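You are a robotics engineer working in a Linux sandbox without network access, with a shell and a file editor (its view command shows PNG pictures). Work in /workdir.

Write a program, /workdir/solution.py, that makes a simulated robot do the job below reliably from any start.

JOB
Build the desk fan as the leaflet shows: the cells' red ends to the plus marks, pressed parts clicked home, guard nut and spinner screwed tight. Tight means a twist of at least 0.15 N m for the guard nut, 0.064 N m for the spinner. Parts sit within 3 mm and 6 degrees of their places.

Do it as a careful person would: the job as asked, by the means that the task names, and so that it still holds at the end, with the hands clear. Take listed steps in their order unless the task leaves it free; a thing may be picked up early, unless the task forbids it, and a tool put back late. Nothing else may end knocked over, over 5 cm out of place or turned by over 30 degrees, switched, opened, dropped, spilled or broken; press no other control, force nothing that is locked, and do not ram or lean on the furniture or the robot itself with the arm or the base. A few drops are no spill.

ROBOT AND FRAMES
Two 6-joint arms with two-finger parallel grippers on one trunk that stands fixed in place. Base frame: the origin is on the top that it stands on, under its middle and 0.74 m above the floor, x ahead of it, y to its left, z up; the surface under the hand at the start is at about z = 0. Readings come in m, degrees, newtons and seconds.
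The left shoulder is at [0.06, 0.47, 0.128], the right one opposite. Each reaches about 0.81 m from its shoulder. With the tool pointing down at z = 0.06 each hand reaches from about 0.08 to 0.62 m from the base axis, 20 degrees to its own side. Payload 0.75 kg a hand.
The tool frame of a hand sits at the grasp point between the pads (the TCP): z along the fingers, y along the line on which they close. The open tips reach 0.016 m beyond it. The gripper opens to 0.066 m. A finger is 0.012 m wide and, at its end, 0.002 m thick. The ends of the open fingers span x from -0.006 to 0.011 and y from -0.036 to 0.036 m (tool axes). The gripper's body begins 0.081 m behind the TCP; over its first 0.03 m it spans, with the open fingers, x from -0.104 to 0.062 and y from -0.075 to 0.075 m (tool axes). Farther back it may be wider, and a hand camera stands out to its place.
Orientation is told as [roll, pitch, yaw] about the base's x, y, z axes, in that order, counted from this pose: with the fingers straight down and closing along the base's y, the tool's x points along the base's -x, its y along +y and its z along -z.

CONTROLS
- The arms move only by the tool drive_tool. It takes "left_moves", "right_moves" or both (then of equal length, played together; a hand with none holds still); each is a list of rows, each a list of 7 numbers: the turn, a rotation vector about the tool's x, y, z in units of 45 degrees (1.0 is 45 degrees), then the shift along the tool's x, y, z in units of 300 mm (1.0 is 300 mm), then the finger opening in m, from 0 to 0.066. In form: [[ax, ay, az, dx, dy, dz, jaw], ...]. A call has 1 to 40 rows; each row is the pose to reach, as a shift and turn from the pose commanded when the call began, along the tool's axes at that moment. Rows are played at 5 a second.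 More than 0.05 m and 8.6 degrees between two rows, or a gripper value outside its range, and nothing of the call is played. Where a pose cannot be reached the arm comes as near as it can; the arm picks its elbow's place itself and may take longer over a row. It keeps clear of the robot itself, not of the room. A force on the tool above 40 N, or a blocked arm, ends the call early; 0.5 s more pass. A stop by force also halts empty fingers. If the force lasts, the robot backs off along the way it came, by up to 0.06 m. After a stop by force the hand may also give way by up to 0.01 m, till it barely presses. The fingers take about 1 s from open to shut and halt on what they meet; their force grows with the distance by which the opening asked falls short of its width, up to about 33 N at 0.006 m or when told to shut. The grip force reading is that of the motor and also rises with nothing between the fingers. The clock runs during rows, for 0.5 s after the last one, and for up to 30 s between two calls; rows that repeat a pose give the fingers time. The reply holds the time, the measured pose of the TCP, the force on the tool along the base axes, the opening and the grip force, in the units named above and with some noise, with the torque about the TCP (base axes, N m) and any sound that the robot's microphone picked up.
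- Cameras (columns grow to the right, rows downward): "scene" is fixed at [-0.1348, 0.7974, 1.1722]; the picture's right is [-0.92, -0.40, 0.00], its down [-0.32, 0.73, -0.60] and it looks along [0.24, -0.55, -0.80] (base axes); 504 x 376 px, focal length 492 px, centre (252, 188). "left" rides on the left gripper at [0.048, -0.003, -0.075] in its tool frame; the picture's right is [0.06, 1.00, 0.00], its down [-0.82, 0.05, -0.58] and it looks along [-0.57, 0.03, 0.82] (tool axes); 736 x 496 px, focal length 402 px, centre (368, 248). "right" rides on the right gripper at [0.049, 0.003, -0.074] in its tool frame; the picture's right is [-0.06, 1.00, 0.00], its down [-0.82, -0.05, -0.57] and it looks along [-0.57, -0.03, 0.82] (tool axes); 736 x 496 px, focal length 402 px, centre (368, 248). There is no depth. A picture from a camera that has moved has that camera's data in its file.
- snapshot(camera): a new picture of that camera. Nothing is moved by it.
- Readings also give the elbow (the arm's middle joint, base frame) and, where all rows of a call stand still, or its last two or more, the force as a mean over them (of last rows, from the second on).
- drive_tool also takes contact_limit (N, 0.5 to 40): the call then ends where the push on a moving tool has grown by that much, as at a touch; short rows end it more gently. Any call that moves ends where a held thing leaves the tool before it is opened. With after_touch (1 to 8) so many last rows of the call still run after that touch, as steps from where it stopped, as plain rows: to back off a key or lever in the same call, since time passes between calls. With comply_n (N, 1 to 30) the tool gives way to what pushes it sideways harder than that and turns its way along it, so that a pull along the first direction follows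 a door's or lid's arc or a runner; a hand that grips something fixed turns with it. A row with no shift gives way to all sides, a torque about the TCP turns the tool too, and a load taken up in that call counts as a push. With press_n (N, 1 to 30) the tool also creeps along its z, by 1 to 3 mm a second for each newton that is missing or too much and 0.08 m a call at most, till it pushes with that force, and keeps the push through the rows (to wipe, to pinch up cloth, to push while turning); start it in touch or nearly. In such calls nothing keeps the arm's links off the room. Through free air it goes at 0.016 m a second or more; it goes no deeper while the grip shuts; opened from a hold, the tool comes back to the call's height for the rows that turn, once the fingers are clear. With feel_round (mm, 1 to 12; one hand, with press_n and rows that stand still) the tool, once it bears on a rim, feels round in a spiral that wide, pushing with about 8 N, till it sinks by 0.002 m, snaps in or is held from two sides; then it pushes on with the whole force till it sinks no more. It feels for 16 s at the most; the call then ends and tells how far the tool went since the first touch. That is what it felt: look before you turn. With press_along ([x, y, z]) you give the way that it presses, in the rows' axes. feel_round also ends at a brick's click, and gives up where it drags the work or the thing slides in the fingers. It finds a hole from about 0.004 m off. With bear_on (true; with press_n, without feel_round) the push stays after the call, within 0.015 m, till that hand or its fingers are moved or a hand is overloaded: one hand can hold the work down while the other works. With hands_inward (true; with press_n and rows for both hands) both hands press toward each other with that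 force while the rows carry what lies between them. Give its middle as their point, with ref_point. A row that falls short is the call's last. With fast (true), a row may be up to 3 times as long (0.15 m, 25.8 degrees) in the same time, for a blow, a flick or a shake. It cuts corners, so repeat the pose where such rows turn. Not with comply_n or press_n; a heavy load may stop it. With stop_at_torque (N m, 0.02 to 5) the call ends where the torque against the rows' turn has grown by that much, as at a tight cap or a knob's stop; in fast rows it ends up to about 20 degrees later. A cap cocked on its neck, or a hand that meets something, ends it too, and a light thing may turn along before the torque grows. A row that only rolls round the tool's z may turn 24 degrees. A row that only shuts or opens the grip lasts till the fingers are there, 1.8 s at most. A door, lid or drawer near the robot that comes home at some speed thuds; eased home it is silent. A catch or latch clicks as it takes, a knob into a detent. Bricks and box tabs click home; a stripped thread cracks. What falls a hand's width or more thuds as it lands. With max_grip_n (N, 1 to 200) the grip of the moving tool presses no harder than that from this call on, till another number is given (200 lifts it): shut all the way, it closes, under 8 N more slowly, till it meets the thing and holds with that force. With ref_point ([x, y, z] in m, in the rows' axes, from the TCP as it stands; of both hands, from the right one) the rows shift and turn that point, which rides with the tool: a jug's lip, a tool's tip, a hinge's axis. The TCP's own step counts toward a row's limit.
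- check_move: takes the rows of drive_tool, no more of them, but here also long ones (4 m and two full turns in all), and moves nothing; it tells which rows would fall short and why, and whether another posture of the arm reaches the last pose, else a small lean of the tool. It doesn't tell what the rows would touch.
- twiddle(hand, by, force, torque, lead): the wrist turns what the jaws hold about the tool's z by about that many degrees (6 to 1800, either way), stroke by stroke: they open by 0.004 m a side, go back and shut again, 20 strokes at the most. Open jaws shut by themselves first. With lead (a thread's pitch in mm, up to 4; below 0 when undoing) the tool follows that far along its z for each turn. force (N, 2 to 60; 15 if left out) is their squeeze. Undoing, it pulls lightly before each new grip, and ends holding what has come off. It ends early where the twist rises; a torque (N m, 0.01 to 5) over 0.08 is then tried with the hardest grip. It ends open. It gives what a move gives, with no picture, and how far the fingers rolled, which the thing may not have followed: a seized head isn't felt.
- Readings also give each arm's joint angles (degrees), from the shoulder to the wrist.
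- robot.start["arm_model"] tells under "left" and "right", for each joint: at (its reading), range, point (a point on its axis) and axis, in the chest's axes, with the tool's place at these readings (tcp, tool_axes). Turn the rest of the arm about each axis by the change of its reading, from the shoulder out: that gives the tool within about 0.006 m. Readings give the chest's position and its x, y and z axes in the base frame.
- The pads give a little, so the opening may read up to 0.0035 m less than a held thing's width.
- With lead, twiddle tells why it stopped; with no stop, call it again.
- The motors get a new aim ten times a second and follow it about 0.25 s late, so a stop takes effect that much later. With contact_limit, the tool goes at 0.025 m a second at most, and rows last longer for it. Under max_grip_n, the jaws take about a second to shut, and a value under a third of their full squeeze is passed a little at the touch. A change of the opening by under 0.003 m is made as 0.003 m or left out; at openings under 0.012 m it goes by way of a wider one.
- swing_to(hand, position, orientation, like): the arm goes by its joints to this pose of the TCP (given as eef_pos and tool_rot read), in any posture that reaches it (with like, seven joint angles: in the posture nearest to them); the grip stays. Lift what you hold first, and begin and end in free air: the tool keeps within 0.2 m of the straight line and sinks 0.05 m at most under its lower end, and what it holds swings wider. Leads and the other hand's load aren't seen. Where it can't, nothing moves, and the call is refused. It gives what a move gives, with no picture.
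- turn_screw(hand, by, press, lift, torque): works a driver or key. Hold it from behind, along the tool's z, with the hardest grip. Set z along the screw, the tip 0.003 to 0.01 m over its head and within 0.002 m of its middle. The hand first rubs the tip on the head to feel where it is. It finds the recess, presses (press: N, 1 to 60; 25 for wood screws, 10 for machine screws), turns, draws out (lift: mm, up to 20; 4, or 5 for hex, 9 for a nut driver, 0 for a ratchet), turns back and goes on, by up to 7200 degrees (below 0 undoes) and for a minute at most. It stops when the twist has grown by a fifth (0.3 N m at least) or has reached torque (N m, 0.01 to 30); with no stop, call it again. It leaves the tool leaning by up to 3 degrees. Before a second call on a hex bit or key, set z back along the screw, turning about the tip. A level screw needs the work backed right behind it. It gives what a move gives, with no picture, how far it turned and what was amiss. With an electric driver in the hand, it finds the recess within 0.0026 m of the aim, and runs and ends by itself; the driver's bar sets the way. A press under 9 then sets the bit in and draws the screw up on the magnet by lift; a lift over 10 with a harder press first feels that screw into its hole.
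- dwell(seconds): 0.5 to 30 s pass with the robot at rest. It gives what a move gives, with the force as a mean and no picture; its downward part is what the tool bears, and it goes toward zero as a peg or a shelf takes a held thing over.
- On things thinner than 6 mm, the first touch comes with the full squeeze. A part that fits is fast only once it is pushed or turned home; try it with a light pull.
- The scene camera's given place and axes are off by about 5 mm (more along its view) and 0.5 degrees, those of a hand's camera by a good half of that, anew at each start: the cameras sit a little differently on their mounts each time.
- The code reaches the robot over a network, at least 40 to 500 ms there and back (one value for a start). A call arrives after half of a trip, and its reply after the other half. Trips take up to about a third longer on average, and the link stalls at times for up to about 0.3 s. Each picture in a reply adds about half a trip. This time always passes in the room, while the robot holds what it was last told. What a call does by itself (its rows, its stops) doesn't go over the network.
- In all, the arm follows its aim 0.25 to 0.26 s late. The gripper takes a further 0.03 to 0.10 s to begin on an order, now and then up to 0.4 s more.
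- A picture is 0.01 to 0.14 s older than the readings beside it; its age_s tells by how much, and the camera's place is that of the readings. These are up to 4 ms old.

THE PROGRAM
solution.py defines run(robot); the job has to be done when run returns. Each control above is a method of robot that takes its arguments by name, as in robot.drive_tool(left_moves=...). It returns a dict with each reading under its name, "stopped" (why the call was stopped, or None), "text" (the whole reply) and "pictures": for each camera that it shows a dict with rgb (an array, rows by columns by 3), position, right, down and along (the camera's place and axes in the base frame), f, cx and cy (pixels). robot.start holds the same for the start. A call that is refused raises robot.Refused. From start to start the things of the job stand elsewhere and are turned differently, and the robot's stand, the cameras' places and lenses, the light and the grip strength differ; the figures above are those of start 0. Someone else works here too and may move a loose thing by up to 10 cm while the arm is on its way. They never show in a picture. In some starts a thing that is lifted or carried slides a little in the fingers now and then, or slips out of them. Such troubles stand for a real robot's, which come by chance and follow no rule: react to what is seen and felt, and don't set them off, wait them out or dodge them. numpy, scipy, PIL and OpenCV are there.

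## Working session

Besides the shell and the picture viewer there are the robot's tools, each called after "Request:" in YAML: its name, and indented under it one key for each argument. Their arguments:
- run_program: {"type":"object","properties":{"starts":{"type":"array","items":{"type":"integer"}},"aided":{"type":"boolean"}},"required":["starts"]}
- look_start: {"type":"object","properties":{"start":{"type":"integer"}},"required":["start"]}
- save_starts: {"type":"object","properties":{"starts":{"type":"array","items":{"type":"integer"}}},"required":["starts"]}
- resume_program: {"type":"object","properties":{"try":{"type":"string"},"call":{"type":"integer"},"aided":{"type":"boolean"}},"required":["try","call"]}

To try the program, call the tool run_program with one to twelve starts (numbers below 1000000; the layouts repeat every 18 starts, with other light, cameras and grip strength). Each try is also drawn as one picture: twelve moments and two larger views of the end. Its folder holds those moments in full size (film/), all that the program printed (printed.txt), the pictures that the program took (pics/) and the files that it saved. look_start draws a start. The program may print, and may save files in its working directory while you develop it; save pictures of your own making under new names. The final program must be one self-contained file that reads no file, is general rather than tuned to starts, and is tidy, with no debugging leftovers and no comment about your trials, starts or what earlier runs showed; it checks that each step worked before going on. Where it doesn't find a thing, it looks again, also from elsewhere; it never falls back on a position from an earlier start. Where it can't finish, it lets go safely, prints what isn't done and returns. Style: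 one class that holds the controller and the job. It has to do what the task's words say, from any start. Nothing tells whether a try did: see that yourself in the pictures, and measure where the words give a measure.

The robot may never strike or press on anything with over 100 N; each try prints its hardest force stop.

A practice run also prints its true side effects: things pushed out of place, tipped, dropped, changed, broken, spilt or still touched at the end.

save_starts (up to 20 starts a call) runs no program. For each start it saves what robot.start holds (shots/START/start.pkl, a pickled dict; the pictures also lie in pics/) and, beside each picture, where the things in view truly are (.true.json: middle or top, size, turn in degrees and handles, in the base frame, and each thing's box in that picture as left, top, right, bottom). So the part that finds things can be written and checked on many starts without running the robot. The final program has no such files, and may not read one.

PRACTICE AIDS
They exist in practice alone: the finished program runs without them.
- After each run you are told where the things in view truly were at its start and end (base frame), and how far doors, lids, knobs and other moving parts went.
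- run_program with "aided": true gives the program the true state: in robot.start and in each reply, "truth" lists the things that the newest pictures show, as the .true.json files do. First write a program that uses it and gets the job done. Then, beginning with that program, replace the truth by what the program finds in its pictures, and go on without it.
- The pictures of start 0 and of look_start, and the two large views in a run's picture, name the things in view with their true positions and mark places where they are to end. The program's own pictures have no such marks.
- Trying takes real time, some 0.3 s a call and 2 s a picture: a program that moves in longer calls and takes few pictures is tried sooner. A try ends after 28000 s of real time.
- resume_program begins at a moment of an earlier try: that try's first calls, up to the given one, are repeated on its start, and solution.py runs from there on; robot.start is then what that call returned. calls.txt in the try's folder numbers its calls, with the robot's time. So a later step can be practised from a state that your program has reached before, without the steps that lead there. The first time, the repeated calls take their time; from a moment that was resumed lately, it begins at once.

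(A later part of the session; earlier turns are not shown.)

```bash
cd /workdir && cat src/40_vision.py src/45_search.py
```

```text
# ---------------------------------------------------------------- pictures
# A view is a picture with its lens and the pose of its camera (x right, y down, z along).
# A body is a shape with a pose; `free` says whether a fit may move it.

def body(piece, t, free=True, seen=True, grow=-0.15):
    return SimpleNamespace(shape=piece, pose=t, free=free, seen=seen, grow=grow)


def make_view(picture):
    axes = np.column_stack([picture["right"], picture["down"], picture["along"]])
    camera = pose(Rotation.from_matrix(axes).as_matrix(), 1000 * np.asarray(picture["position"]))
    image = cv2.GaussianBlur(np.asarray(picture["rgb"], np.float32), (0, 0), 0.6)
    return SimpleNamespace(image=image, focal=picture["f"], pose=camera, read=camera.copy(), free=True, mask=None,
                           centre=np.array([picture["cx"], picture["cy"]]) - 0.5, responses={}, classes=None)


def colour_scores(rgb):
    """How well each colour class, along a new last axis, suits the pixels: 0 to 1."""
    r, g, b = (np.log(rgb[..., k] + 12.0) for k in range(3))
    top = rgb.max(-1)
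    green = np.minimum(g - r, 1.6 * (g - b) + 0.04)
    spread = np.maximum(np.maximum(r, g), b) - np.minimum(np.minimum(r, g), b)
    plain = ramp(spread, 0.42, 0.25) * ramp(green, 0.22, 0.10)
    return np.stack([np.ones_like(top),
                     plain * ramp(top, 35, 60),
                     np.maximum(plain * ramp(top, 170, 120), ramp(top, 70, 45) * ramp(green, 0.5, 0.25)),
                     ramp(b - g, 0.15, 0.3) * ramp(b - r, 0.25, 0.45),
                     ramp(r - g, 0.4, 0.65) * ramp(g - b, 0.4, 0.25),
                     ramp(b - r, 0.2, 0.4) * ramp(np.abs(b - g - 0.03), 0.22, 0.12),
                     np.maximum(ramp(r - g, 0.12, 0.3), ramp(rgb[..., 0], 235, 250)) * ramp(g - b, 0.2, 0.4),
                     ramp(green, 0.10, 0.22)], -1)


def project(view, points):
    local = carry(inverse(view.pose), points)
    return view.focal * local[..., :2] / np.maximum(local[..., 2:], 1.0) + view.centre


def cast(view, pixels, z=0.0):
    """Where the rays through the pixels meet the level z."""
    pixels = np.asarray(pixels, float)
    rays = np.concatenate([(pixels - view.centre) / view.focal, np.ones_like(pixels[..., :1])], -1)
    rays = rays @ view.pose[:3, :3].T
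    return view.pose[:3, 3] + rays * ((z - view.pose[2, 3]) / np.minimum(rays[..., 2:], -0.05))


def visible_edges(view, item, others, most=500, border=3):
    """The body's edge samples that the view should show, with where they lie in the picture."""
    to_camera = inverse(view.pose) @ item.pose
    eye = inverse(to_camera)[:3, 3]
    rows = np.vstack([item.shape.edges, limb_samples(item.shape.limbs, eye)])
    sight = unit(eye - rows[:, :3])
    facing = np.c_[(rows[:, 6:9] * sight).sum(1), (rows[:, 9:12] * sight).sum(1)]
    contour = (facing[:, 0] > 0) != (facing[:, 1] > 0)
    local = carry(to_camera, rows[:, :3])
    pixels = view.focal * local[:, :2] / np.maximum(local[:, 2:], 1.0) + view.centre
    size = np.array(view.image.shape[1::-1])
    keep = contour | ((facing.min(1) > 0.08) & (rows[:, 12] > 0))
    keep &= (local[:, 2] > 15) & (pixels > border).all(1) & (pixels < size - 1 - border).all(1)
    keep &= np.abs((rows[:, 3:6] * sight).sum(1)) < 0.96
    index = np.flatnonzero(keep)
    if view.mask is not None and border >= 0:
        index = index[view.mask[pixels[index, 1].astype(int), pixels[index, 0].astype(int)] == 0]
    if len(index) > 2 * most:
        index = index[np.linspace(0, len(index) - 1, 2 * most).astype(int)]
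    index = index[~hidden(item.shape, rows[index, :3] + 0.3 * sight[index], eye)]
    for other in others:
        if other is not item and len(index):
            to_other = inverse(other.pose) @ item.pose
            points = carry(to_other, rows[index, :3] + 0.3 * sight[index])
            index = index[~hidden(other.shape, points, carry(to_other, eye), other.grow)]
    if len(index) > most:
        index = index[np.linspace(0, len(index) - 1, most).astype(int)]
    rows, local = rows[index], local[index]
    across = np.cross(local, rows[:, 3:6] @ to_camera[:3, :3].T)
    outward = ((rows[:, 6:9] + rows[:, 9:12]) @ to_camera[:3, :3].T * across).sum(1)
    normals = unit(across[:, :2]) * np.where(outward < 0, -1, 1)[:, None]
    return SimpleNamespace(points=rows[:, :3], pixels=pixels[index], normals=normals, contour=contour[index],
                           colours=rows[:, 13].astype(int), index=index)


def edge_candidates(view, samples, reach, best=4):
    """For each sample the steps in colour near it: their offsets along its normal and their worth."""
    step = 0.5 if reach <= 6 else 1.0
    side = int(round(2 / step))
    offsets = np.arange(-reach - 3, reach + 3.01, step)
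    tangents = samples.normals[:, ::-1] * (1, -1)
    grid = (samples.pixels[:, None] + offsets[:, None] * samples.normals[:, None]).astype(np.float32)
    strip = sum(cv2.remap(view.image, grid + (k * tangents[:, None]).astype(np.float32), None, cv2.INTER_LINEAR,
                          borderMode=cv2.BORDER_REPLICATE) for k in (-2, -1, 0, 1, 2)) / 5
    gap = int(round(1 / step))
    before, after = np.roll(strip, gap, 1), np.roll(strip, -gap, 1)
    slope = np.linalg.norm(after - before, axis=2)
    strength = slope / np.sqrt((before + after).mean(2) / 200 + 0.25)
    left, right = np.roll(slope, 1, 1), np.roll(slope, -1, 1)
    peak = (slope > left) & (slope >= right) & (np.abs(offsets) <= reach)
    fine = offsets + step * 0.5 * (left - right) / np.minimum(left + right - 2 * slope, -1e-6)
    suits = np.take_along_axis(colour_scores(strip), samples.colours[:, None, None], 2)[..., 0]
    inside, outside = np.roll(suits, side, 1), np.roll(suits, -side, 1)
    plain = (samples.colours == ANY)[:, None]
    fitting = np.where(samples.contour[:, None] & ~plain, inside * (1 - 0.5 * outside), 0.6 * inside * outside)
    worth = peak * fitting * ramp(strength, 4, 10) * (0.3 + 0.7 * ramp(strength, 8, 45))
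    order = np.argsort(-worth, axis=1)[:, :best]
    return np.take_along_axis(np.where(peak, fine, 0), order, 1), np.take_along_axis(worth, order, 1)


def measure(view, item, others, reach, most=500):
    samples = visible_edges(view, item, others, most)
    if len(samples.points) < 4:
        return None
    offsets, samples.worth = edge_candidates(view, samples, reach)
    samples.targets = (samples.pixels * samples.normals).sum(1)[:, None] + offsets
    samples.view, samples.body = view, item
    return samples


def misfit(samples, blur):
    """Each sample's distance in pixels to the edge it most likely belongs to, and its weight."""
    pixels = project(samples.view, carry(samples.body.pose, samples.points))
    gaps = samples.targets - (pixels * samples.normals).sum(1)[:, None]
    likely = samples.worth * np.exp(-0.5 * (gaps / blur) ** 2)
    sharp = likely ** 2
    return (sharp * gaps).sum(1) / (sharp.sum(1) + 1e-12), likely.max(1) / (likely.max(1) + 0.25)


def sensitivities(samples):
    """How the samples move in the picture with small twists of their body and of the camera."""
    view = samples.view
    to_camera = inverse(view.pose) @ samples.body.pose
    local = carry(to_camera, samples.points)
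    depth = local[:, 2:]
    pull = view.focal / depth * np.c_[samples.normals, -(samples.normals * local[:, :2]).sum(1) / depth[:, 0]]
    own = pull @ to_camera[:3, :3]
    return (np.c_[own, np.radians(np.cross(samples.points, own))],
            -np.c_[pull, np.radians(np.cross(local, pull))])


def tie(first, second, expected, sigmas, about=None):
    """A belief that `second`, seen from `first` (None: the base), has the expected pose.

    The six sigmas hold in the frame `about`, which is given in the axes of `second`."""
    return SimpleNamespace(first=first, second=second, expected=expected, sigmas=np.asarray(sigmas, float),
                           about=np.eye(4) if about is None else about)


def fit(pairs, ties, others=(), reaches=(12, 6, 3), most=500):
    """Moves the free views and bodies until the edges of each (view, body) pair match the picture.

    Each pair's quality, the share of its samples that lie on an edge, comes back in a list."""
    nodes = [n for pair in pairs for n in pair] + [n for t in ties for n in (t.first, t.second) if n is not None]
    free = list({id(n): n for n in nodes if n.free}.values())
    slot = {id(n): slice(6 * k, 6 * k + 6) for k, n in enumerate(free)}
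    others = list({id(b): b for b in [b for _, b in pairs] + list(others)}.values())
    found = []
    for reach in reaches:
        found = [measure(view, item, others, reach, most) for view, item in pairs]
        for blur in np.maximum(reach * np.array([0.7, 0.55, 0.4, 0.3, 0.24, 0.2]), 0.6):
            matrix, vector = 1e-4 * np.eye(6 * len(free)), np.zeros(6 * len(free))
            terms = []
            for samples in filter(None, found):
                gaps, weights = misfit(samples, blur)
                scale = np.sqrt(weights) / (1.0 + 1.5 * blur)
                terms.append((gaps, scale, zip((samples.body, samples.view), sensitivities(samples))))
            for t in ties:
                between = (t.second.pose if t.first is None else inverse(t.first.pose) @ t.second.pose) @ t.about
                slopes = ((t.second, adjoint(inverse(t.about))), (t.first, -adjoint(inverse(between))))
                terms.append((-twist_of(inverse(t.expected @ t.about) @ between), 1 / t.sigmas, slopes))
            for gaps, scale, slopes in terms:
                rows = np.zeros((len(gaps), len(vector)))
                for node, slope in slopes:
                    if id(node) in slot:
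                        rows[:, slot[id(node)]] += slope * scale[:, None]
                matrix += rows.T @ rows
                vector += rows.T @ (gaps * scale)
            change = np.linalg.solve(matrix, vector)
            for node in free:
                node.pose = node.pose @ from_twist(change[slot[id(node)]])
    for node in free:
        node.doubt = np.linalg.inv(matrix)[slot[id(node)], slot[id(node)]]
    return [quality(samples) for samples in found]


def quality(samples):
    if samples is None:
        return SimpleNamespace(share=0.0, outline=0.0, count=0, samples=None)
    weights = misfit(samples, 1.0)[1] > 0.3
    return SimpleNamespace(share=weights.mean(), count=len(weights), samples=samples,
                           outline=(weights & samples.contour).sum() / max(samples.contour.sum(), 1))


def edge_responses(view, colour, scale):
    """A coarse map, for each of 16 directions, of where that colour ends toward that direction."""
    if (colour, scale) not in view.responses:
        small = cv2.resize(view.image, None, fx=1 / scale, fy=1 / scale, interpolation=cv2.INTER_AREA)
        level = colour_scores(small)[..., colour].astype(np.float32)
        if colour == PALE:
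            level = level * (0.4 + 0.6 * small.mean(2) / 200)
        slopes = [cv2.Sobel(level, cv2.CV_32F, *order) / 4 for order in ((1, 0), (0, 1))]
        size, heading = np.hypot(*slopes), np.arctan2(-slopes[1], -slopes[0])
        size = ramp(size, 0.04, 0.35)
        if view.mask is not None:
            size = size * (cv2.resize(view.mask, small.shape[1::-1], interpolation=cv2.INTER_AREA) == 0)
        maps = [size * np.maximum(np.cos(heading - k * np.pi / 8), 0) ** 6 for k in range(16)]
        view.responses[colour, scale] = np.stack([
            cv2.GaussianBlur(cv2.dilate(m.astype(np.float32), np.ones((3, 3))), (0, 0), 0.8) for m in maps])
    return view.responses[colour, scale]


def best_shift(view, item, others, reach, scale=2, most=120):
    """The shift in pixels that lays the body's contours best on the picture, and how well."""
    samples = visible_edges(view, item, others, 4 * most)
    index = np.flatnonzero(samples.contour & (samples.colours != ANY))
    if len(index) < 12:
        return np.zeros(2), 0.0
    index = index[np.linspace(0, len(index) - 1, min(most, len(index))).astype(int)]
    span = int(np.ceil(reach / scale))
    total = np.zeros((2 * span + 1, 2 * span + 1), np.float32)
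    for k in index:
        heading = int(np.round(np.arctan2(*samples.normals[k, ::-1]) * 8 / np.pi)) % 16
        level = edge_responses(view, samples.colours[k], scale)[heading]
        x, y = ((samples.pixels[k] + 0.5) / scale).astype(int)
        x0, y0 = max(x - span, 0), max(y - span, 0)
        patch = level[y0:y + span + 1, x0:x + span + 1]
        total[y0 - y + span:, x0 - x + span:][:patch.shape[0], :patch.shape[1]] += patch
    row, column = np.unravel_index(total.argmax(), total.shape)
    return (np.array([column, row]) - span) * float(scale), float(total.max()) / len(index)


# ---------------------------------------------------------------- searching

WORK_AREA = np.array([(20, -522), (690, 522)])
ON_MAT = (40, 40, 0.3, 0.1, 0.1, 30)


def classes_of(view):
    """Each pixel's colour class. What is neither mat nor coloured counts as pale."""
    if view.classes is None:
        scores = colour_scores(view.image)
        scores[..., [ANY, DARK]], scores[..., PALE] = 0, 0.45
        view.classes = scores.argmax(2).astype(np.uint8)
        mat = (view.classes == MAT) & (view.mask == 0)
        view.level = np.median(view.image[..., 1][mat]) if mat.any() else 100.0
    return view.classes


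def pixels_in_view(view, points):
    """The rows and columns of the points, and which of them the view shows."""
    columns, rows = np.round(project(view, points)).astype(int).T
    height, width = view.mask.shape
    shown = (rows >= 0) & (rows < height) & (columns >= 0) & (columns < width)
    shown &= (points - view.pose[:3, 3]) @ view.pose[:3, 2] > 15
    at = np.where(shown, rows, 0), np.where(shown, columns, 0)
    return at, shown & (view.mask[at] == 0)


def cover(view, things, margin=3):
    """The pixels that the things may hide."""
    mask = np.zeros(view.mask.shape, np.uint8)
    for thing in things:
        for bound in thing.kind.blocks:
            rim = rim_points([bound])
            points = carry(thing.pose, np.vstack([rim, rim + UP * bound[5]]))
            points = points[(points - view.pose[:3, 3]) @ view.pose[:3, 2] > 15]
            if len(points) > 2:
                corners = np.round(np.clip(project(view, points), -5000, 5000)).astype(np.int32)
                cv2.fillConvexPoly(mask, cv2.convexHull(corners), 1)
    return cv2.dilate(mask, np.ones((2 * margin + 1, 2 * margin + 1)))


def seeds(view, colour, known):
    """The middles of the patches of a colour that nothing known explains: (pixel, radius), the widest first."""
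    classes = classes_of(view)
    patches = classes == colour
    if colour == PALE:
        _, holes, stats, _ = cv2.connectedComponentsWithStats(np.uint8(~patches & (view.mask == 0)), connectivity=4)
        patches = patches | (stats[holes, cv2.CC_STAT_AREA] < 900 * (view.focal / view.pose[2, 3]) ** 2)
    patches = np.uint8(patches & (view.mask == 0) & (cover(view, known) == 0))
    depth = cv2.distanceTransform(np.pad(patches, 1), cv2.DIST_L2, 5)[1:-1, 1:-1]
    rows, columns = np.nonzero((depth > 3) & (depth == cv2.dilate(depth, np.ones((7, 7)))))
    found = []
    for k in np.argsort(-depth[rows, columns]):
        pixel = np.array([columns[k], rows[k]])
        if all(norm(pixel - other) > 1.2 * radius + 3 for other, radius in found):
            found.append((pixel, depth[rows[k], columns[k]]))
    return found


def mat_round(view, point, radius):
    """The share of a circle round the point on which the mat shows."""
    at, shown = pixels_in_view(view, point + rim_points(np.array([disc(radius, 0)]), radius / 6))
    return ((classes_of(view)[at] == MAT) & shown).sum() / max(shown.sum(), 8)


def shows_probes(view, sort, t):
    """Whether the telling places of a part at this pose have their colours."""
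    for point, colour in sort.probes:
        at, shown = pixels_in_view(view, carry(t, point + rim_points(np.array([disc(2, 0)]), 2)))
        seen, bright = classes_of(view)[at], view.image[at].max(1) / view.level
        right = {DARK: (seen == PALE) & (bright < 1.25), PALE: (seen == PALE) & (bright > 1.0)}.get(colour, seen == colour)
        if shown.all() and right.mean() < 0.25:
            return False
    return True


def free_standing(view, samples):
    """The share of the contour that has the mat, or something as dark, right beside it."""
    beside = (samples.pixels + 4 * samples.normals)[samples.contour]
    columns, rows = np.clip(np.round(beside).astype(int), 0, np.array(view.mask.shape[::-1]) - 1).T
    return np.mean((classes_of(view)[rows, columns] == MAT) | (view.image[rows, columns].max(1) < view.level))


def slide(view, item, others, reach):
    """Shifts a body over the mat, by so many pixels at most, to where it matches the picture best."""
    middle = carry(item.pose, item.shape.middle)
    pixels, worth = best_shift(view, item, others, reach)
    item.pose = shift(*cast(view, project(view, middle) + pixels, middle[2]) - middle) @ item.pose
    return worth


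def settle(view, sort, item, others):
    """Fits a part that stands on the mat. Its pose comes back as the camera's reading has it."""
    level = item.pose[2, 3]
    ties = [tie(None, item, upright(item.pose, level), ON_MAT), tie(None, view, view.read, view.sigmas)]
    found = fit([(view, item)], ties, others, (10, 6, 3) if view.sigmas[3:].max() < 1 else (16, 12, 8, 5, 3))[0]
    found.kind, found.pose = sort, upright(view.read @ inverse(view.pose) @ item.pose, level)
    found.good = (found.count > 25 and found.share > 0.5 and found.outline > 0.7
                  and shows_probes(view, sort, item.pose))
    found.score = found.good * (found.share + found.outline - 1.1)
    found.sighting = sighting(found.samples) if found.good and found.share > 0.6 and found.count > 60 else None
    view.pose = view.read.copy()
    return found


def try_kind(view, sort, point, scale, others):
    """The best fit of a kind of part near a point, or None. The view has `scale` pixels to a mm there."""
    starts = []
    for yaw in np.arange(0, sort.period or 1, 15):
        item = body(sort.shape, shift(*point[:2]) @ rot_z(yaw))
        starts.append((slide(view, item, others, scale * (8 + sort.radius - 0.8 * sort.core)), item))
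    starts.sort(key=lambda start: -start[0])
    least = max(0.3 if sort.period else 0.65, 0.7 * starts[0][0])
    fits = [settle(view, sort, item, others) for worth, item in starts[:4 if sort.period == 360 else 2] if worth > least]
    fits = [f for f in fits if f.good and shown_share(view, f) > 0.6 and free_standing(view, f.samples) > 0.4]
    return max(fits, key=lambda found: found.score, default=None)


def shown_share(view, thing):
    return pixels_in_view(view, carry(thing.pose, thing.kind.shape.edges[::5, :3]))[1].mean()


def hunt(view, names, known):
    """The parts of the named kinds that the view shows, beside those that are known."""
    finds = []
    for colour in {PALE if KIT[name].colour == DARK else KIT[name].colour for name in names}:
        for pixel, radius in seeds(view, colour, known):
            others = [body(thing.kind.shape, thing.pose, free=False, grow=1.5) for thing in known + finds]
            if finds and cover(view, finds)[pixel[1], pixel[0]]:
                continue
            fits = []
            for name in names:
                sort = KIT[name]
                point = cast(view, pixel, min(sort.blocks[0, 5] / 2, 20))
                scale = view.focal / carry(inverse(view.pose), point)[2]
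                if ((PALE if sort.colour == DARK else sort.colour) == colour and scale > 0.6
                        and 0.55 * sort.core - 1 < radius / scale < 1.4 * sort.core + 3
                        and (WORK_AREA[0] < point[:2]).all() and (point[:2] < WORK_AREA[1]).all()
                        and mat_round(view, point, 1.1 * sort.radius + 6) > 0.4):
                    fits.append(try_kind(view, sort, point, scale, others))
            if any(fits):
                finds.append(max(filter(None, fits), key=lambda found: found.score))
    return finds


# ---------------------------------------------------------------- the mat
# A grid notes where bare mat has been seen, and where something that is not a part has covered it.

CELL = 3.0
GRID = np.stack(np.meshgrid(np.arange(0, 720, CELL), np.arange(-561, 561, CELL), 0.0, indexing="ij"), -1)[:, :, 0]


def read_mat(view, known):
    """The cells that the view shows bare, and those that it shows covered by something unknown."""
    at, shown = pixels_in_view(view, GRID.reshape(-1, 3))
    shown &= np.linalg.norm(GRID.reshape(-1, 3) - view.pose[:3, 3], axis=1) < 650
    shown &= cover(view, known, 5)[at] == 0
    mat = classes_of(view)[at] == MAT
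    return (shown & mat).reshape(GRID.shape[:2]), (shown & ~mat).reshape(GRID.shape[:2])


def wedge(front, right, left):
    """The planes round the leaflet's stand, whose face leans back from its front edge."""
    return np.array([[-0.81, 0, 0.59, 0.81 * front], [0, 1, 0, -left], [0, -1, 0, right], [0, 0, 1, -270]])


def find_leaflet(covered):
    """The front, right and left bounds of the one large thing at the far side, or None."""
    middle = (GRID[..., 0] > 330) & (GRID[..., 0] < 680) & (np.abs(GRID[..., 1]) < 420)
    whole = cv2.morphologyEx(np.uint8(covered & middle), cv2.MORPH_CLOSE, np.ones((15, 15)))
    cells = GRID[cv2.morphologyEx(whole, cv2.MORPH_OPEN, np.ones((21, 21))) > 0]
    if len(cells) < 1500:
        return None
    cells = cells[cells[:, 0] < cells[:, 0].min() + 60]
    return cells[:, 0].min(), cells[:, 1].min(), cells[:, 1].max()
```

```bash
cd /workdir && cat src/50_arm.py
```

```text
# ---------------------------------------------------------------- arms
# Joints: waist, shoulder, elbow, forearm roll, wrist pitch, wrist roll.

SHOULDERS = {"left": np.array([60.0, 470.0, 128.0]), "right": np.array([60.0, -470.0, 128.0])}
UPPER_ARM, FOREARM, WRIST, KINK = 305.85, 300.0, 199.8, 11.22
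JOINT_RANGE = np.array([[-170, -98, 26, -70, 18, -165], [170, 66, 170, 70, 122, 165]])
STIFFNESS = np.array([43, 265, 227, 10.4, 37, 10.4])  # N m per radian
PLAY = np.array([0.14, 1.05, 0.39, 0.13, 0.25, 0.2])
SAG = np.array([0, -1.0, -0.3, 0, 0, 0])
STILL = np.array([0.015, 0.02, 0.03, 0.04, 0.04, 0.15])
WIDEST = 66.0

# Balls (x, y, z, radius) that fill a shut finger and the rest of the hand, in the tool's frame.
FINGER_BALLS = np.array([(-1, 1, 16, 1.2), (7, 1, 16, 1.2), (-2.5, 3, 9, 2.5), (7.5, 3, 9, 2.5), (-4, 5.5, -1, 4.5),
                         (8, 5.5, -1, 4.5), (-7, 9, -14, 6.5), (9, 9, -14, 6.5), (-10, 13, -31, 9.5),
                         (10, 13, -31, 9.5), (-12, 15, -55, 15), (17, 15, -55, 15)])
HAND_BALLS = np.array([(0, -55, -103, 24), (0, -20, -103, 24), (0, 20, -103, 24), (0, 55, -103, 24), (42, 0, -92, 24),
                       (42, 0, -125, 26), (-45, 0, -115, 30), (-80, 0, -118, 30), (0, 0, -145, 45), (0, 0, -200, 45)])


def joint_frames(hand, q):
    """For each joint a frame on its axis, and last the tool's frame."""
    frames = [shift(*SHOULDERS[hand]) @ rot_z(q[0])]
    for link in (rot_y(q[1] + KINK), shift(z=UPPER_ARM) @ rot_y(q[2] - KINK), shift(z=FOREARM) @ rot_z(q[3]),
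                 rot_y(q[4]), rot_z(q[5]), shift(z=WRIST)):
        frames.append(frames[-1] @ link)
    return frames


def forward(hand, q):
    return joint_frames(hand, q)[-1]


def joint_twists(hand, q, frame):
    """How a frame that rides on the tool moves, in its own axes, per degree of each joint."""
    return np.column_stack([adjoint(inverse(frame) @ at)[:, 3 + axis]
                            for at, axis in zip(joint_frames(hand, q), (2, 1, 1, 2, 1, 2))])


def solve(hand, tool):
    """The joints that give the tool this pose; a pose beyond reach gets a straight arm."""
    wrist = carry(tool, (0, 0, -WRIST)) - SHOULDERS[hand]
    bend = np.arccos(np.clip((wrist @ wrist - UPPER_ARM ** 2 - FOREARM ** 2) / (2 * UPPER_ARM * FOREARM), -1, 1))
    lift = (np.arctan2(np.hypot(*wrist[:2]), wrist[2])
            - np.arctan2(FOREARM * np.sin(bend), UPPER_ARM + FOREARM * np.cos(bend)))
    rest = inverse(rot_z(bearing(wrist)) @ rot_y(np.degrees(lift + bend))) @ tool
    return np.r_[bearing(wrist), np.degrees(lift) - KINK, np.degrees(bend) + KINK, bearing(rest[:2, 2]),
                 tilt_of(rest), bearing((-rest[2, 0], rest[2, 1]))]


def slack(hand, tool):
    """By how many degrees the nearest joint stays within its range; below zero the pose is out of reach."""
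    q = solve(hand, tool)
    from_base = np.hypot(*(tool[:2, 3] - SHOULDERS[hand][:2]))
    return min((q - JOINT_RANGE[0]).min(), (JOINT_RANGE[1] - q).min(), (from_base - 125) / 3)


def straight(hand, start, end, count):
    """Joints along the tool's straight way from one pose to another."""
    turn = turn_of(inverse(start) @ end)
    return [solve(hand, pose((start @ spin(k * turn))[:3, :3], start[:3, 3] + k * (end[:3, 3] - start[:3, 3])))
            for k in np.linspace(0, 1, count + 1)]


def paced(hand, path, speed):
    """The path's points for one row after the other: about `speed` mm apart, and easing in and out."""
    path = np.array(path)
    steps = np.abs(np.diff(path, axis=0))
    tools = [forward(hand, q) for q in path]
    moves = np.array([twist_of(inverse(a) @ b) for a, b in zip(tools, tools[1:])])
    cost = np.maximum(np.linalg.norm(moves[:, :3], axis=1) / speed,
                      np.maximum(np.linalg.norm(moves[:, 3:], axis=1), steps.max(1)) / 7.5)
    marks = np.r_[0, np.cumsum(cost + 1e-6)]
    count = int(np.ceil(marks[-1])) + (2 if marks[-1] > 2 else 0)
    rates = np.minimum(np.minimum(np.arange(1, count + 1), np.arange(count, 0, -1)) / 3, 1)
    return [np.array([np.interp(m, marks, joint) for joint in path.T]) for m in np.cumsum(rates) / rates.sum() * marks[-1]]


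def hand_balls(gap):
    finger = FINGER_BALLS + (0, gap / 2, 0, 0)
    return np.vstack([finger, finger * (1, -1, 1, 1), HAND_BALLS])


def finger_corners(gap, side, z):
    """The corners of a finger's cross-section at a place along the tool."""
    share = (TIP_Z - z) / 46
    return rectangle(PAD_X - 5 - 16.1 * share, PAD_X + 5 + 9.5 * share,
                     side * (gap / 2 + 4.5 * share), side * (gap / 2 + 1.8 + 19.8 * share), z)


def fingers_shape(gap):
    fingers = [solid(finger_corners(gap, s, TIP_Z) + finger_corners(gap, s, -29), DARK) for s in (1, -1)]
    both = trimmed(shape(*fingers), lambda x, y, z: z > -19)
    both.edges[:, 12] = 0
    return both


def finger_mask(view, tool, gap):
    """The pixels that the fingers hide."""
    mask = np.zeros(view.image.shape[:2], np.uint8)
    for s in (1, -1):
        root = [c for z in (-43, -70) for c in rectangle(-26, 32, s * (gap / 2 + 5), s * (gap / 2 + 27), z)]
        for corners in (finger_corners(gap, s, TIP_Z) + finger_corners(gap, s, -43), finger_corners(gap, s, -32) + root):
            pixels = np.clip(project(view, carry(tool, corners)), -5000, 5000)
            cv2.fillConvexPoly(mask, cv2.convexHull(np.round(pixels).astype(np.int32)), 1)
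    return cv2.dilate(mask, np.ones((9, 9)))


def distances(blocks, t, points):
    """How far each point is from the nearest of the blocks, which stand at the pose t."""
    local = carry(inverse(t), points)[:, None]
    beyond = np.abs(local[..., :2] - blocks[:, :2]) - blocks[:, 2:4] + blocks[:, 4:5]
    flat = np.linalg.norm(np.maximum(beyond, 0), axis=2) + np.minimum(beyond.max(2), 0) - blocks[:, 4]
    beyond = np.stack([flat, local[..., 2] - blocks[:, 5]], -1)
    return (np.linalg.norm(np.maximum(beyond, 0), axis=2) + np.minimum(beyond.max(2), 0)).min(1)


def rim_points(blocks, step=12.0):
    """Points round the outline of the blocks, at their base."""
    points = []
    for x, y, half_x, half_y, corner, _ in blocks:
        angles = np.linspace(0, 2 * np.pi, 4 * int(np.ceil(max(half_x, half_y) * 1.6 / step)), endpoint=False)
        outward = np.c_[np.cos(angles), np.sin(angles)]
        square = np.clip(outward * 1.42, -1, 1) * (half_x - corner, half_y - corner)
        points.append(np.c_[(x, y) + square + corner * outward, 0 * angles])
    return np.vstack(points)


# ---------------------------------------------------------------- calibration
# The joints read a little off and the cameras sit a little off. Both are constant, so they follow
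# from sightings of things that stand still on the mat, and of the fingers.

OFFSET_SIGMAS = np.r_[1.5, 1.0, 1.0, 3.5, 3.5, 3.5, 4, 4, 4, 0.35, 0.35, 0.35]
SIGHT_SIGMAS = np.array([0.35, 0.35, 0.35, 0.08, 0.08, 0.08])


def sighting(samples, noise=SIGHT_SIGMAS):
    """What the view tells of the body's pose as seen from the camera.

    Its `spot` is to stand for the body's place on the mat; it stays None for the fingers."""
    view, item = samples.view, samples.body
    gaps, weights = misfit(samples, 0.8)
    slopes = sensitivities(samples)[0] * np.sqrt(weights / 2.5)[:, None]
    known, pull = slopes.T @ slopes, slopes.T @ (gaps * np.sqrt(weights / 2.5))
    relative = inverse(view.pose) @ item.pose
    blur = noise + (0, 0, 0.3 * relative[2, 3] / np.ptp(samples.pixels, axis=0).max(), 0, 0, 0)
    spread = adjoint(inverse(relative)) * blur
    soften = np.linalg.inv(np.eye(6) + known @ spread @ spread.T)
    return SimpleNamespace(arm=view.arm, joints=view.joints, relative=relative, known=soften @ known, pull=soften @ pull,
                           spot=None)


def camera_of(arm, joints):
    return forward(arm.name, joints + arm.offsets[:6]) @ arm.mount @ from_twist(arm.offsets[6:])


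def calibrate(arms, sightings):
    """Sets the arms' offsets and the spots' poses so that they explain the sightings."""
    spots = list({id(s.spot): s.spot for s in sightings if s.spot is not None}.values())
    start = {id(node): 12 * k for k, node in enumerate(arms)}
    start.update({id(spot): 12 * len(arms) + 6 * k for k, spot in enumerate(spots)})
    size = 12 * len(arms) + 6 * len(spots)
    for tolerance in (3000, 300, 60, 20, 20):
        matrix, vector = np.zeros((size, size)), np.zeros(size)

        def add(index, slopes, known, pull):
            matrix[np.ix_(index, index)] += slopes.T @ known @ slopes
            vector[index] += slopes.T @ pull

        for arm in arms:
            add(start[id(arm)] + np.arange(12), np.eye(12), np.diag(OFFSET_SIGMAS ** -2), -arm.offsets / OFFSET_SIGMAS ** 2)
        for spot in spots:
            firm = np.array([100, 100, 0.3, 0.1, 0.1, 30]) ** -2.0
            upright = twist_of(inverse(spot.pose) @ shift(*spot.pose[:2, 3]) @ rot_z(yaw_of(spot.pose)))
            add(start[id(spot)] + np.arange(6), np.eye(6), np.diag(firm), firm * upright)
        for s in sightings:
            joints, camera = s.joints + s.arm.offsets[:6], camera_of(s.arm, s.joints)
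            index = start[id(s.arm)] + np.arange(12)
            slopes = -np.c_[joint_twists(s.arm.name, joints, camera @ s.relative), adjoint(inverse(s.relative))]
            if s.spot is None:
                where, slopes[:, :6] = forward(s.arm.name, joints), 0
            else:
                where, index, slopes = s.spot.pose, np.r_[index, start[id(s.spot)] + np.arange(6)], np.c_[slopes, np.eye(6)]
            miss = twist_of(inverse(camera @ s.relative) @ where)
            s.misfit = miss @ s.known @ miss
            trust = 1 / (1 + s.misfit / tolerance)
            add(index, slopes, trust * s.known, trust * (s.pull - s.known @ miss))
        doubt = np.linalg.inv(matrix)
        change = doubt @ vector
        for arm in arms:
            own = slice(start[id(arm)], start[id(arm)] + 12)
            arm.offsets, arm.doubt = arm.offsets + change[own], doubt[own, own]
        for spot in spots:
            spot.pose = spot.pose @ from_twist(change[start[id(spot)]:][:6])
```

```bash
cd /workdir && cat src/60_builder.py
```

```text
# ---------------------------------------------------------------- the robot and the job

POLE = np.array([disc(52, 900)] + [disc(r, top, at[:2]) for at in SHOULDERS.values() for r, top in ((105, 30), (80, 190))])
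PARENTS = {"pod": "yoke", "back guard": "pod", "nut": "pod", "propeller": "pod", "spinner": "pod",
           "front guard": "back guard", "clip": "back guard", "cap": "front guard"}


def alike(thing, t, mm, degrees):
    """Whether the thing stands at that pose, as far as its looks tell."""
    return (norm(thing.pose[:2, 3] - t[:2, 3]) < mm
            and abs(wrap(yaw_of(thing.pose) - yaw_of(t), thing.kind.period or 1)) < degrees)


class FanBuilder:
    def __init__(self, robot):
        self.robot, self.reply = robot, robot.start
        self.arms = [self.new_arm(name) for name in SHOULDERS]
        self.parts, self.sightings, self.heard = [], [], []
        self.leaflet = None

    # ------------------------------------------------------------ readings and plain moves

    def new_arm(self, name):
        read = self.read_tool(name)
        return SimpleNamespace(name=name, mount=inverse(read) @ make_view(self.reply["pictures"][name]).pose,
                               offsets=np.zeros(12), doubt=np.diag(OFFSET_SIGMAS ** 2), aim=read, adrift=True,
                               sag=SAG.copy(), jaw=WIDEST, part=None, grip=None)

    def call(self, control, **arguments):
        self.reply = getattr(self.robot, control)(**arguments)
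        self.heard += [str(value) for key, value in self.reply.items() if "sound" in key or "heard" in key]

    def read_tool(self, name):
        rot = Rotation.from_euler("xyz", self.reply[name + "_tool_rot"], degrees=True).as_matrix()
        return pose(rot, 1000 * np.array(self.reply[name + "_eef_pos"])) @ DOWN

    def read_joints(self, arm):
        return solve(arm.name, self.read_tool(arm.name))

    def joints(self, arm):
        return self.read_joints(arm) + arm.offsets[:6]

    def tool(self, arm):
        """Where the tool truly is."""
        return forward(arm.name, self.joints(arm))

    def gap(self, arm):
        return 1000 * self.reply[arm.name + "_grip_width"]

    def play(self, arm, aims, **options):
        """Commands one tool pose a row. False tells that the arm was stopped or fell short."""
        steps, last, longer = [], arm.aim, 3 if options.get("fast") else 1
        for aim in aims:
            move = twist_of(inverse(last) @ aim)
            count = int(np.ceil(max(norm(move[:3]) / 49, norm(move[3:]) / 8.4, 0.5) / longer))
            steps += [last @ from_twist(move * k / count) for k in range(1, count + 1)]
            last = aim
        for first in range(0, len(steps), 40):
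            moves = [twist_of(inverse(arm.aim) @ step) for step in steps[first:first + 40]]
            rows = [np.r_[move[3:] / 45, move[:3] / 300, arm.jaw / 1000].tolist() for move in moves]
            self.call("drive_tool", **{arm.name + "_moves": rows}, **options)
            arm.aim = steps[first + len(rows) - 1]
            if self.reply["stopped"] or any("as far as" in key for key in self.reply):
                arm.aim, arm.adrift = self.read_tool(arm.name), True
                return False
        return True

    def take_command(self, arm):
        """Makes the commanded pose known again after a call that changed it by itself."""
        read = self.read_tool(arm.name)
        angles = Rotation.from_matrix((read @ DOWN)[:3, :3]).as_euler("xyz", degrees=True)
        try:
            self.call("swing_to", hand=arm.name, position=(read[:3, 3] / 1000).tolist(), orientation=angles.tolist())
        except self.robot.Refused:
            return
        arm.aim, arm.adrift = read, False

    def follow(self, arm, path, rest=2, free=True):
        """Takes the joints along a path, leading each by its sag and its play, and rests them there."""
        start = here = self.joints(arm)
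        heading, aims = np.zeros(6), []
        for q in path:
            moving = np.abs(q - here) > STILL
            heading, here = np.where(moving, np.sign(q - here), heading), np.where(moving, q, here)
            aims.append(here - arm.offsets[:6] + arm.sag + heading * PLAY)
        if rest:
            aims += aims[-1:] * (rest - 1) + [aims[-1] - heading * PLAY * (0, 1, 1, 0, 0, 0)]
        done = self.play(arm, [forward(arm.name, aim) for aim in aims])
        if done and free and rest and not arm.adrift:
            trust = ramp(np.abs(here - start).max(), -20, 15)
            arm.sag = np.clip(arm.sag + trust * (here - self.joints(arm)), SAG - 2, SAG + 2)
        return done

    def glide(self, arm, goal, speed=12, rest=2, free=True):
        """Takes the tool straight to a pose."""
        start = self.tool(arm)
        count = 1 + int(norm(goal[:3, 3] - start[:3, 3]) / 15 + norm(turn_of(inverse(start) @ goal)) / 10)
        return self.follow(arm, paced(arm.name, straight(arm.name, start, goal, count), speed), rest, free)

    def sink(self, arm, goal, within=0.5, deep=1.0):
        """Comes down on a pose in ever shorter steps, and trims what is left with the waist and the wrist."""
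        for _ in range(9):
            tips = shift(*carry(self.tool(arm), (0, 0, TIP_Z)))
            miss = tips[:3, 3] - carry(goal, (0, 0, TIP_Z))
            if abs(miss[2]) > deep:
                self.glide(arm, raised(goal, 6 if miss[2] > 10 else 2.5 if miss[2] > 4 else 0.3 if miss[2] > 0 else 1))
            elif norm(miss[:2]) > within:
                q = self.joints(arm)
                q[[0, 4]] -= 0.8 * np.linalg.solve(joint_twists(arm.name, q, tips)[:2, [0, 4]], miss[:2])
                self.follow(arm, [q])
            else:
                return True
        return False

    def roll(self, arm, by, pace=24, **options):
        """Turns the wrist alone."""
        count = int(np.ceil(abs(by) / pace))
        aims = [arm.aim @ rot_z(by * k / count) for k in range(1, count + 1)]
        return self.play(arm, aims + aims[-1:] * 3, fast=pace > 8, **options)

    def set_jaw(self, arm, width, **options):
        arm.jaw = float(np.clip(width, 0, WIDEST))
        self.play(arm, [arm.aim] * 2, **options)

    def push(self, arm, goal, force, rows=6):
        """Bears down toward a pose with a force that grows to so many N, without a side load."""
        q = solve(arm.name, goal)
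        down = joint_twists(arm.name, q, shift(*carry(goal, (PAD_X, 0, TIP_Z))))[2] * -np.degrees(1) / 1000
        give = np.degrees(down * force / STIFFNESS)
        play = arm.sag + PLAY * np.where(np.abs(down) > 0.05, np.sign(down), 0)
        start, end = solve(arm.name, arm.aim), q - arm.offsets[:6] + play + give
        return self.play(arm, [forward(arm.name, start + (end - start) * min(k / rows, 1)) for k in range(1, rows + 3)])

    # ------------------------------------------------------------ keeping clear

    def standing(self, *without):
        """The things on the mat or in the fan, but for those named."""
        return [p for p in self.parts if p.state in ("loose", "fitted") and all(p is not other for other in without)]

    def clearance(self, arm, tool, gap, held=None, ignore=()):
        """The least distance of the hand and of a held (part, pose in the hand) from the things round it."""
        balls = hand_balls(gap)
        if held:
            points = carry(held[1], rim_points(held[0].kind.blocks))
            balls = np.vstack([balls, np.c_[points, np.zeros(len(points))]])
        points = carry(tool, balls[:, :3])
        things = [(p.kind.blocks, p.pose) for p in self.standing(*ignore, held and held[0])]
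        room = np.min([distances(*thing, points) for thing in things + [(POLE, np.eye(4))]], axis=0)
        if self.leaflet is not None:
            room = np.minimum(room, (np.c_[points, np.ones(len(points))] @ self.leaflet.T).max(1))
        return (room - balls[:, 3]).min()

    def lifted(self, arm, tool, level):
        """The pose raised to a level, and drawn toward the shoulder as far as it takes to reach there."""
        high = raised(tool, max(level - tool[2, 3], 0))
        inward = unit(np.r_[SHOULDERS[arm.name][:2] - tool[:2, 3], 0])
        for pull in range(0, 200, 10):
            if solve(arm.name, shift(*pull * inward) @ high)[2] > JOINT_RANGE[0, 2]:
                return shift(*pull * inward) @ high
        return tool

    def travel(self, arm, goal, rest=2):
        """Goes up, over and down to a pose by the lowest way that is clear."""
        if arm.adrift:
            self.take_command(arm)
        start, held = self.tool(arm), arm.part and (arm.part, arm.grip)
        ways = []
        for level in (0, 70, 100, 130, 160, 190, 220, 250, 280):
            ends = [self.lifted(arm, end, level) for end in (start, goal)]
            over = np.linspace(*[solve(arm.name, end) for end in ends], 16)
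            tools = [forward(arm.name, q) for q in over]
            room = min(min(self.clearance(arm, tool, WIDEST, held), tool[2, 3] - 30) for tool in tools)
            ways.append((min(room, 25) - level / 100, ends, over))
            if room >= 25:
                break
        _, ends, over = max(ways, key=lambda way: way[0])
        legs = [straight(arm.name, start, ends[0], 6), over, straight(arm.name, ends[1], goal, 6)]
        return self.follow(arm, [q for leg in legs if np.ptp(leg, axis=0).max() > 0.01 or leg is over
                                 for q in paced(arm.name, leg, 35)], rest)

    def park(self, arm):
        self.travel(arm, shift(*(SHOULDERS[arm.name] * (1, 0.93, 0) + (220, 0, 200))) @ DOWN, rest=0)

    # ------------------------------------------------------------ looking

    def look(self, arm):
        view = make_view(self.robot.snapshot(camera=arm.name)["pictures"][arm.name])
        view.arm, view.joints, view.gap = arm, self.read_joints(arm), self.gap(arm)
        return self.orient(view)

    def orient(self, view):
        """Gives the view the camera's pose as the present calibration has it."""
        arm = view.arm
        view.tool, view.read = forward(arm.name, view.joints + arm.offsets[:6]), camera_of(arm, view.joints)
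        slopes = np.c_[joint_twists(arm.name, view.joints + arm.offsets[:6], view.read), np.eye(6)]
        view.sigmas = np.sqrt(np.diag(slopes @ arm.doubt @ slopes.T) + (1.5 * SIGHT_SIGMAS) ** 2)
        view.pose = view.read.copy()
        view.mask = finger_mask(view, view.tool, view.gap)
        return view

    def scenery(self, *without):
        return [body(p.kind.shape, p.pose, free=False, grow=1.5) for p in self.standing(*without)]

    def sight(self, view, thing, reach=0):
        """Fits a thing that stands on the mat to the view, within so many pixels of where it is believed to be."""
        item, others = body(thing.kind.shape, thing.pose), self.scenery(thing)
        if reach:
            slide(view, item, others, reach)
        return settle(view, thing.kind, item, others)

    def note(self, found, part):
        if found.sighting:
            found.sighting.spot = part.spot
            self.sightings.append(found.sighting)

    def missing(self, names):
        return [name for name in names if sum(p.name == name for p in self.parts) < KIT[name].count]

    def take_stock(self, views, names):
        """Adds the parts of the named kinds that the views agree on, and calibrates on them."""
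        reach = 8 + 18 * max(view.sigmas[3:].max() for view in views)
        finds = []
        for find in (f for view in views for f in hunt(view, names, self.standing())):
            if not any(f.kind is find.kind and alike(f, find.pose, 4, 8) for f in finds):
                find.checks = [self.sight(view, find, reach) for view in views if shown_share(view, find) > 0.5]
                find.support = sum(check.score or -0.15 * (check.count > 60) for check in find.checks)
                finds.append(find)
        for find in sorted(finds, key=lambda f: -f.support):
            sort = find.kind
            if find.support > 0.3 and self.missing([sort.name]) and all(
                    distances(p.kind.blocks, p.pose, [find.pose[:3, 3]])[0] > 0.5 * sort.core for p in self.standing()):
                part = SimpleNamespace(name=sort.name, kind=sort, pose=find.pose, state="loose", parent=None,
                                       spot=SimpleNamespace(pose=find.pose))
                self.parts.append(part)
                for check in find.checks:
                    self.note(check, part)
        calibrate(self.arms, self.sightings)
        for part in self.parts:
            if part.state == "loose" and any(s.spot is part.spot for s in self.sightings):
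                part.pose = upright(part.spot.pose, part.pose[2, 3])
        for view in views:
            self.orient(view)

    def sight_fingers(self, view):
        """Finds the camera's place in the hand from the fingers in the picture."""
        view.mask, view.pose = None, view.read.copy()
        item = body(fingers_shape(view.gap), view.tool, free=False)
        pixels, _ = best_shift(view, item, [], 36)
        view.pose = view.pose @ shift(*-pixels / 4)
        found = fit([(view, item)], [tie(None, view, view.read, OFFSET_SIGMAS[6:])], reaches=(16, 10, 6, 3))[0]
        if found.share > 0.7:
            self.sightings.append(sighting(found.samples, 0.2 * SIGHT_SIGMAS))
        self.orient(view)

    def sight_held(self, view, sigmas=(2, 0.4, 2, 2, 4, 2), reaches=(16, 10, 6, 3)):
        """Measures how the part lies in the hand."""
        arm = view.arm
        view.pose, view.free = view.read.copy(), False
        item = body(arm.part.kind.shape, view.tool @ arm.grip)
        about = inverse(arm.grip) @ shift(PAD_X, 0, TIP_Z - 2)
        found = fit([(view, item)], [tie(None, item, item.pose, sigmas, about)], reaches=reaches)[0]
        found.grip, found.body, view.free = inverse(view.tool) @ item.pose, item, True
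        return found

    def sight_fan(self, view, reaches=(10, 6, 3)):
        """Fits the fan as far as it is built, and moves it to where the hand sees it."""
        arm, view.pose = view.arm, view.read.copy()
        built = [p for p in self.parts if p.state == "fitted"]
        bodies = {id(p): body(p.kind.shape, p.pose) for p in built}
        ties = [tie(None, view, view.read, view.sigmas)]
        for p in built:
            if p.parent is None:
                ties.append(tie(None, bodies[id(p)], upright(p.pose), (3, 3, 0.3, 0.1, 0.1, 3)))
            else:
                ties.append(tie(bodies[id(p.parent)], bodies[id(p)], inverse(p.parent.pose) @ p.pose, p.sigmas))
        held = [body(arm.part.kind.shape, view.tool @ arm.grip, free=False, grow=1.0)] if arm.part else []
        found = fit([(view, item) for item in bodies.values()], ties, held, reaches, most=350)
        for p, own in zip(built, found):
            own.pose, own.body, own.part = view.read @ inverse(view.pose) @ bodies[id(p)].pose, bodies[id(p)], p
        return found

    # ------------------------------------------------------------ handling

    def grasp_pose(self, hold, lean):
        """The tool's pose in the part's frame, with the fingers leaning about the line on which they close."""
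        return raised(hold.tips, 5 * abs(np.sin(np.radians(lean)))) @ rot_y(lean) @ shift(-PAD_X, 0, -TIP_Z)

    def opening_for(self, arm, part, hold, tool):
        """The jaw opening that leaves most room round the fingers, and that room."""
        rooms = [(min(min(self.clearance(arm, raised(tool, up), gap, ignore=[part]) for up in (0, 15)), (gap - hold.width) / 2), gap)
                 for gap in np.minimum(hold.width + np.array([20, 12, 7]), WIDEST)]
        return max(rooms)[::-1]

    def choose(self, part, goals, leans=(0,)):
        """The best hand and grip to take the part to one of the goal poses, or None."""
        plans = []
        for arm in self.arms:
            for hold in part.kind.grips:
                for lean in leans:
                    grasp = self.grasp_pose(hold, lean)
                    tool = part.pose @ grasp
                    reach = min(slack(arm.name, tool), slack(arm.name, raised(tool, 35)))
                    if reach < 0:
                        continue
                    turns = ALL_ROUND if part.kind.period == 0 else np.arange(0, 360, part.kind.period)
                    ease = max(min(slack(arm.name, raised(goal @ rot_z(turn) @ grasp, up)) for up in (0, part.kind.entry + 25))
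                               for goal in goals for turn in turns[::3 if len(turns) > 6 else 1])
                    gap, room = self.opening_for(arm, part, hold, tool)
                    if ease > 0 and room > 1.5:
                        score = (min(room, 8) + min(reach, 20) / 5 + min(ease, 20) / 5 - abs(lean) / 3
                                 - abs(solve(arm.name, tool)[5]) / 100)
                        plans.append(SimpleNamespace(score=score, arm=arm, hold=hold, grasp=grasp, gap=gap))
        return max(plans, key=lambda plan: plan.score, default=None)

    def pick(self, part, plan):
        arm = plan.arm
        over = max(part.kind.height + 8 - carry(plan.grasp, (PAD_X, 0, TIP_Z))[2], 15) if part.name != "yoke" else 15
        over = min(over, 25)
        arm.jaw = WIDEST
        self.travel(arm, self.lifted(arm, part.pose @ plan.grasp, (part.pose @ plan.grasp)[2, 3] + 60))
        found = self.sight(self.look(arm), part, 40)
        self.report("pick far", part, found)
        part.pose = self.same_way(part, found.pose)
        arm.jaw = plan.gap
        self.glide(arm, raised(part.pose @ plan.grasp, over), speed=20, rest=2)
        found = self.sight(self.look(arm), part)
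        self.report("pick near", part, found)
        part.pose = self.same_way(part, found.pose)
        self.sink(arm, part.pose @ plan.grasp, within=0.5)
        before = self.tool(arm)
        self.set_jaw(arm, 0)
        self.play(arm, [arm.aim] * 2)
        self.say("gap", self.gap(arm), self.reply[arm.name + "_finger_force"], "miss", twist_of(inverse(part.pose @ plan.grasp) @ before), "moved", twist_of(inverse(before) @ self.tool(arm)))
        arm.part, arm.grip, part.state = part, inverse(before) @ part.pose, "held"
        arm.grip[1, 3] = inverse(plan.grasp)[1, 3]
        self.glide(arm, raised(self.tool(arm), 35), rest=2)
        found = self.sight_held(self.look(arm))
        self.say("held", found.share, found.count, twist_of(inverse(shift(PAD_X, 0, 15)) @ found.grip @ inverse(arm.grip) @ shift(PAD_X, 0, 15)), "gap", self.gap(arm), self.reply[arm.name + "_ft_force"])
        return found

    def same_way(self, part, seen):
        """A round part keeps the turn that it was given, since none can be seen."""
        return seen if part.kind.period else shift(*seen[:3, 3]) @ rot_z(yaw_of(part.pose))

    def best_turn(self, arm, goal):
        """Of the turns in which the held part fits its goal, the one that suits the arm best."""
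        part = arm.part
        turns = ALL_ROUND if part.kind.period == 0 else np.arange(0, 360, part.kind.period)

        def score(turn):
            tool = goal @ rot_z(turn) @ inverse(arm.grip)
            reach = min(slack(arm.name, raised(tool, up)) for up in (0, part.kind.entry + 25))
            room = self.clearance(arm, raised(tool, 8), self.gap(arm) + 8)
            return min(reach, 12) + 10 * min(reach, 0) + min(room, 6) - abs(solve(arm.name, tool)[5]) / 60
        return rot_z(max(turns, key=score))

    def let_go(self, arm, by=14):
        self.set_jaw(arm, self.gap(arm) + by)
        arm.part = None

    def set_down(self, arm, goal):
        part = arm.part
        goal = goal @ self.best_turn(arm, goal)
        tool = goal @ inverse(arm.grip)
        self.travel(arm, raised(tool, 25))
        self.sink(arm, raised(tool, 2), within=1.0)
        self.glide(arm, raised(tool, -1.5), free=False)
        part.pose, part.state, part.spot = upright(self.tool(arm) @ arm.grip), "loose", SimpleNamespace(pose=goal)
        self.let_go(arm)
        self.glide(arm, raised(self.tool(arm), 45), speed=20, rest=2)
```

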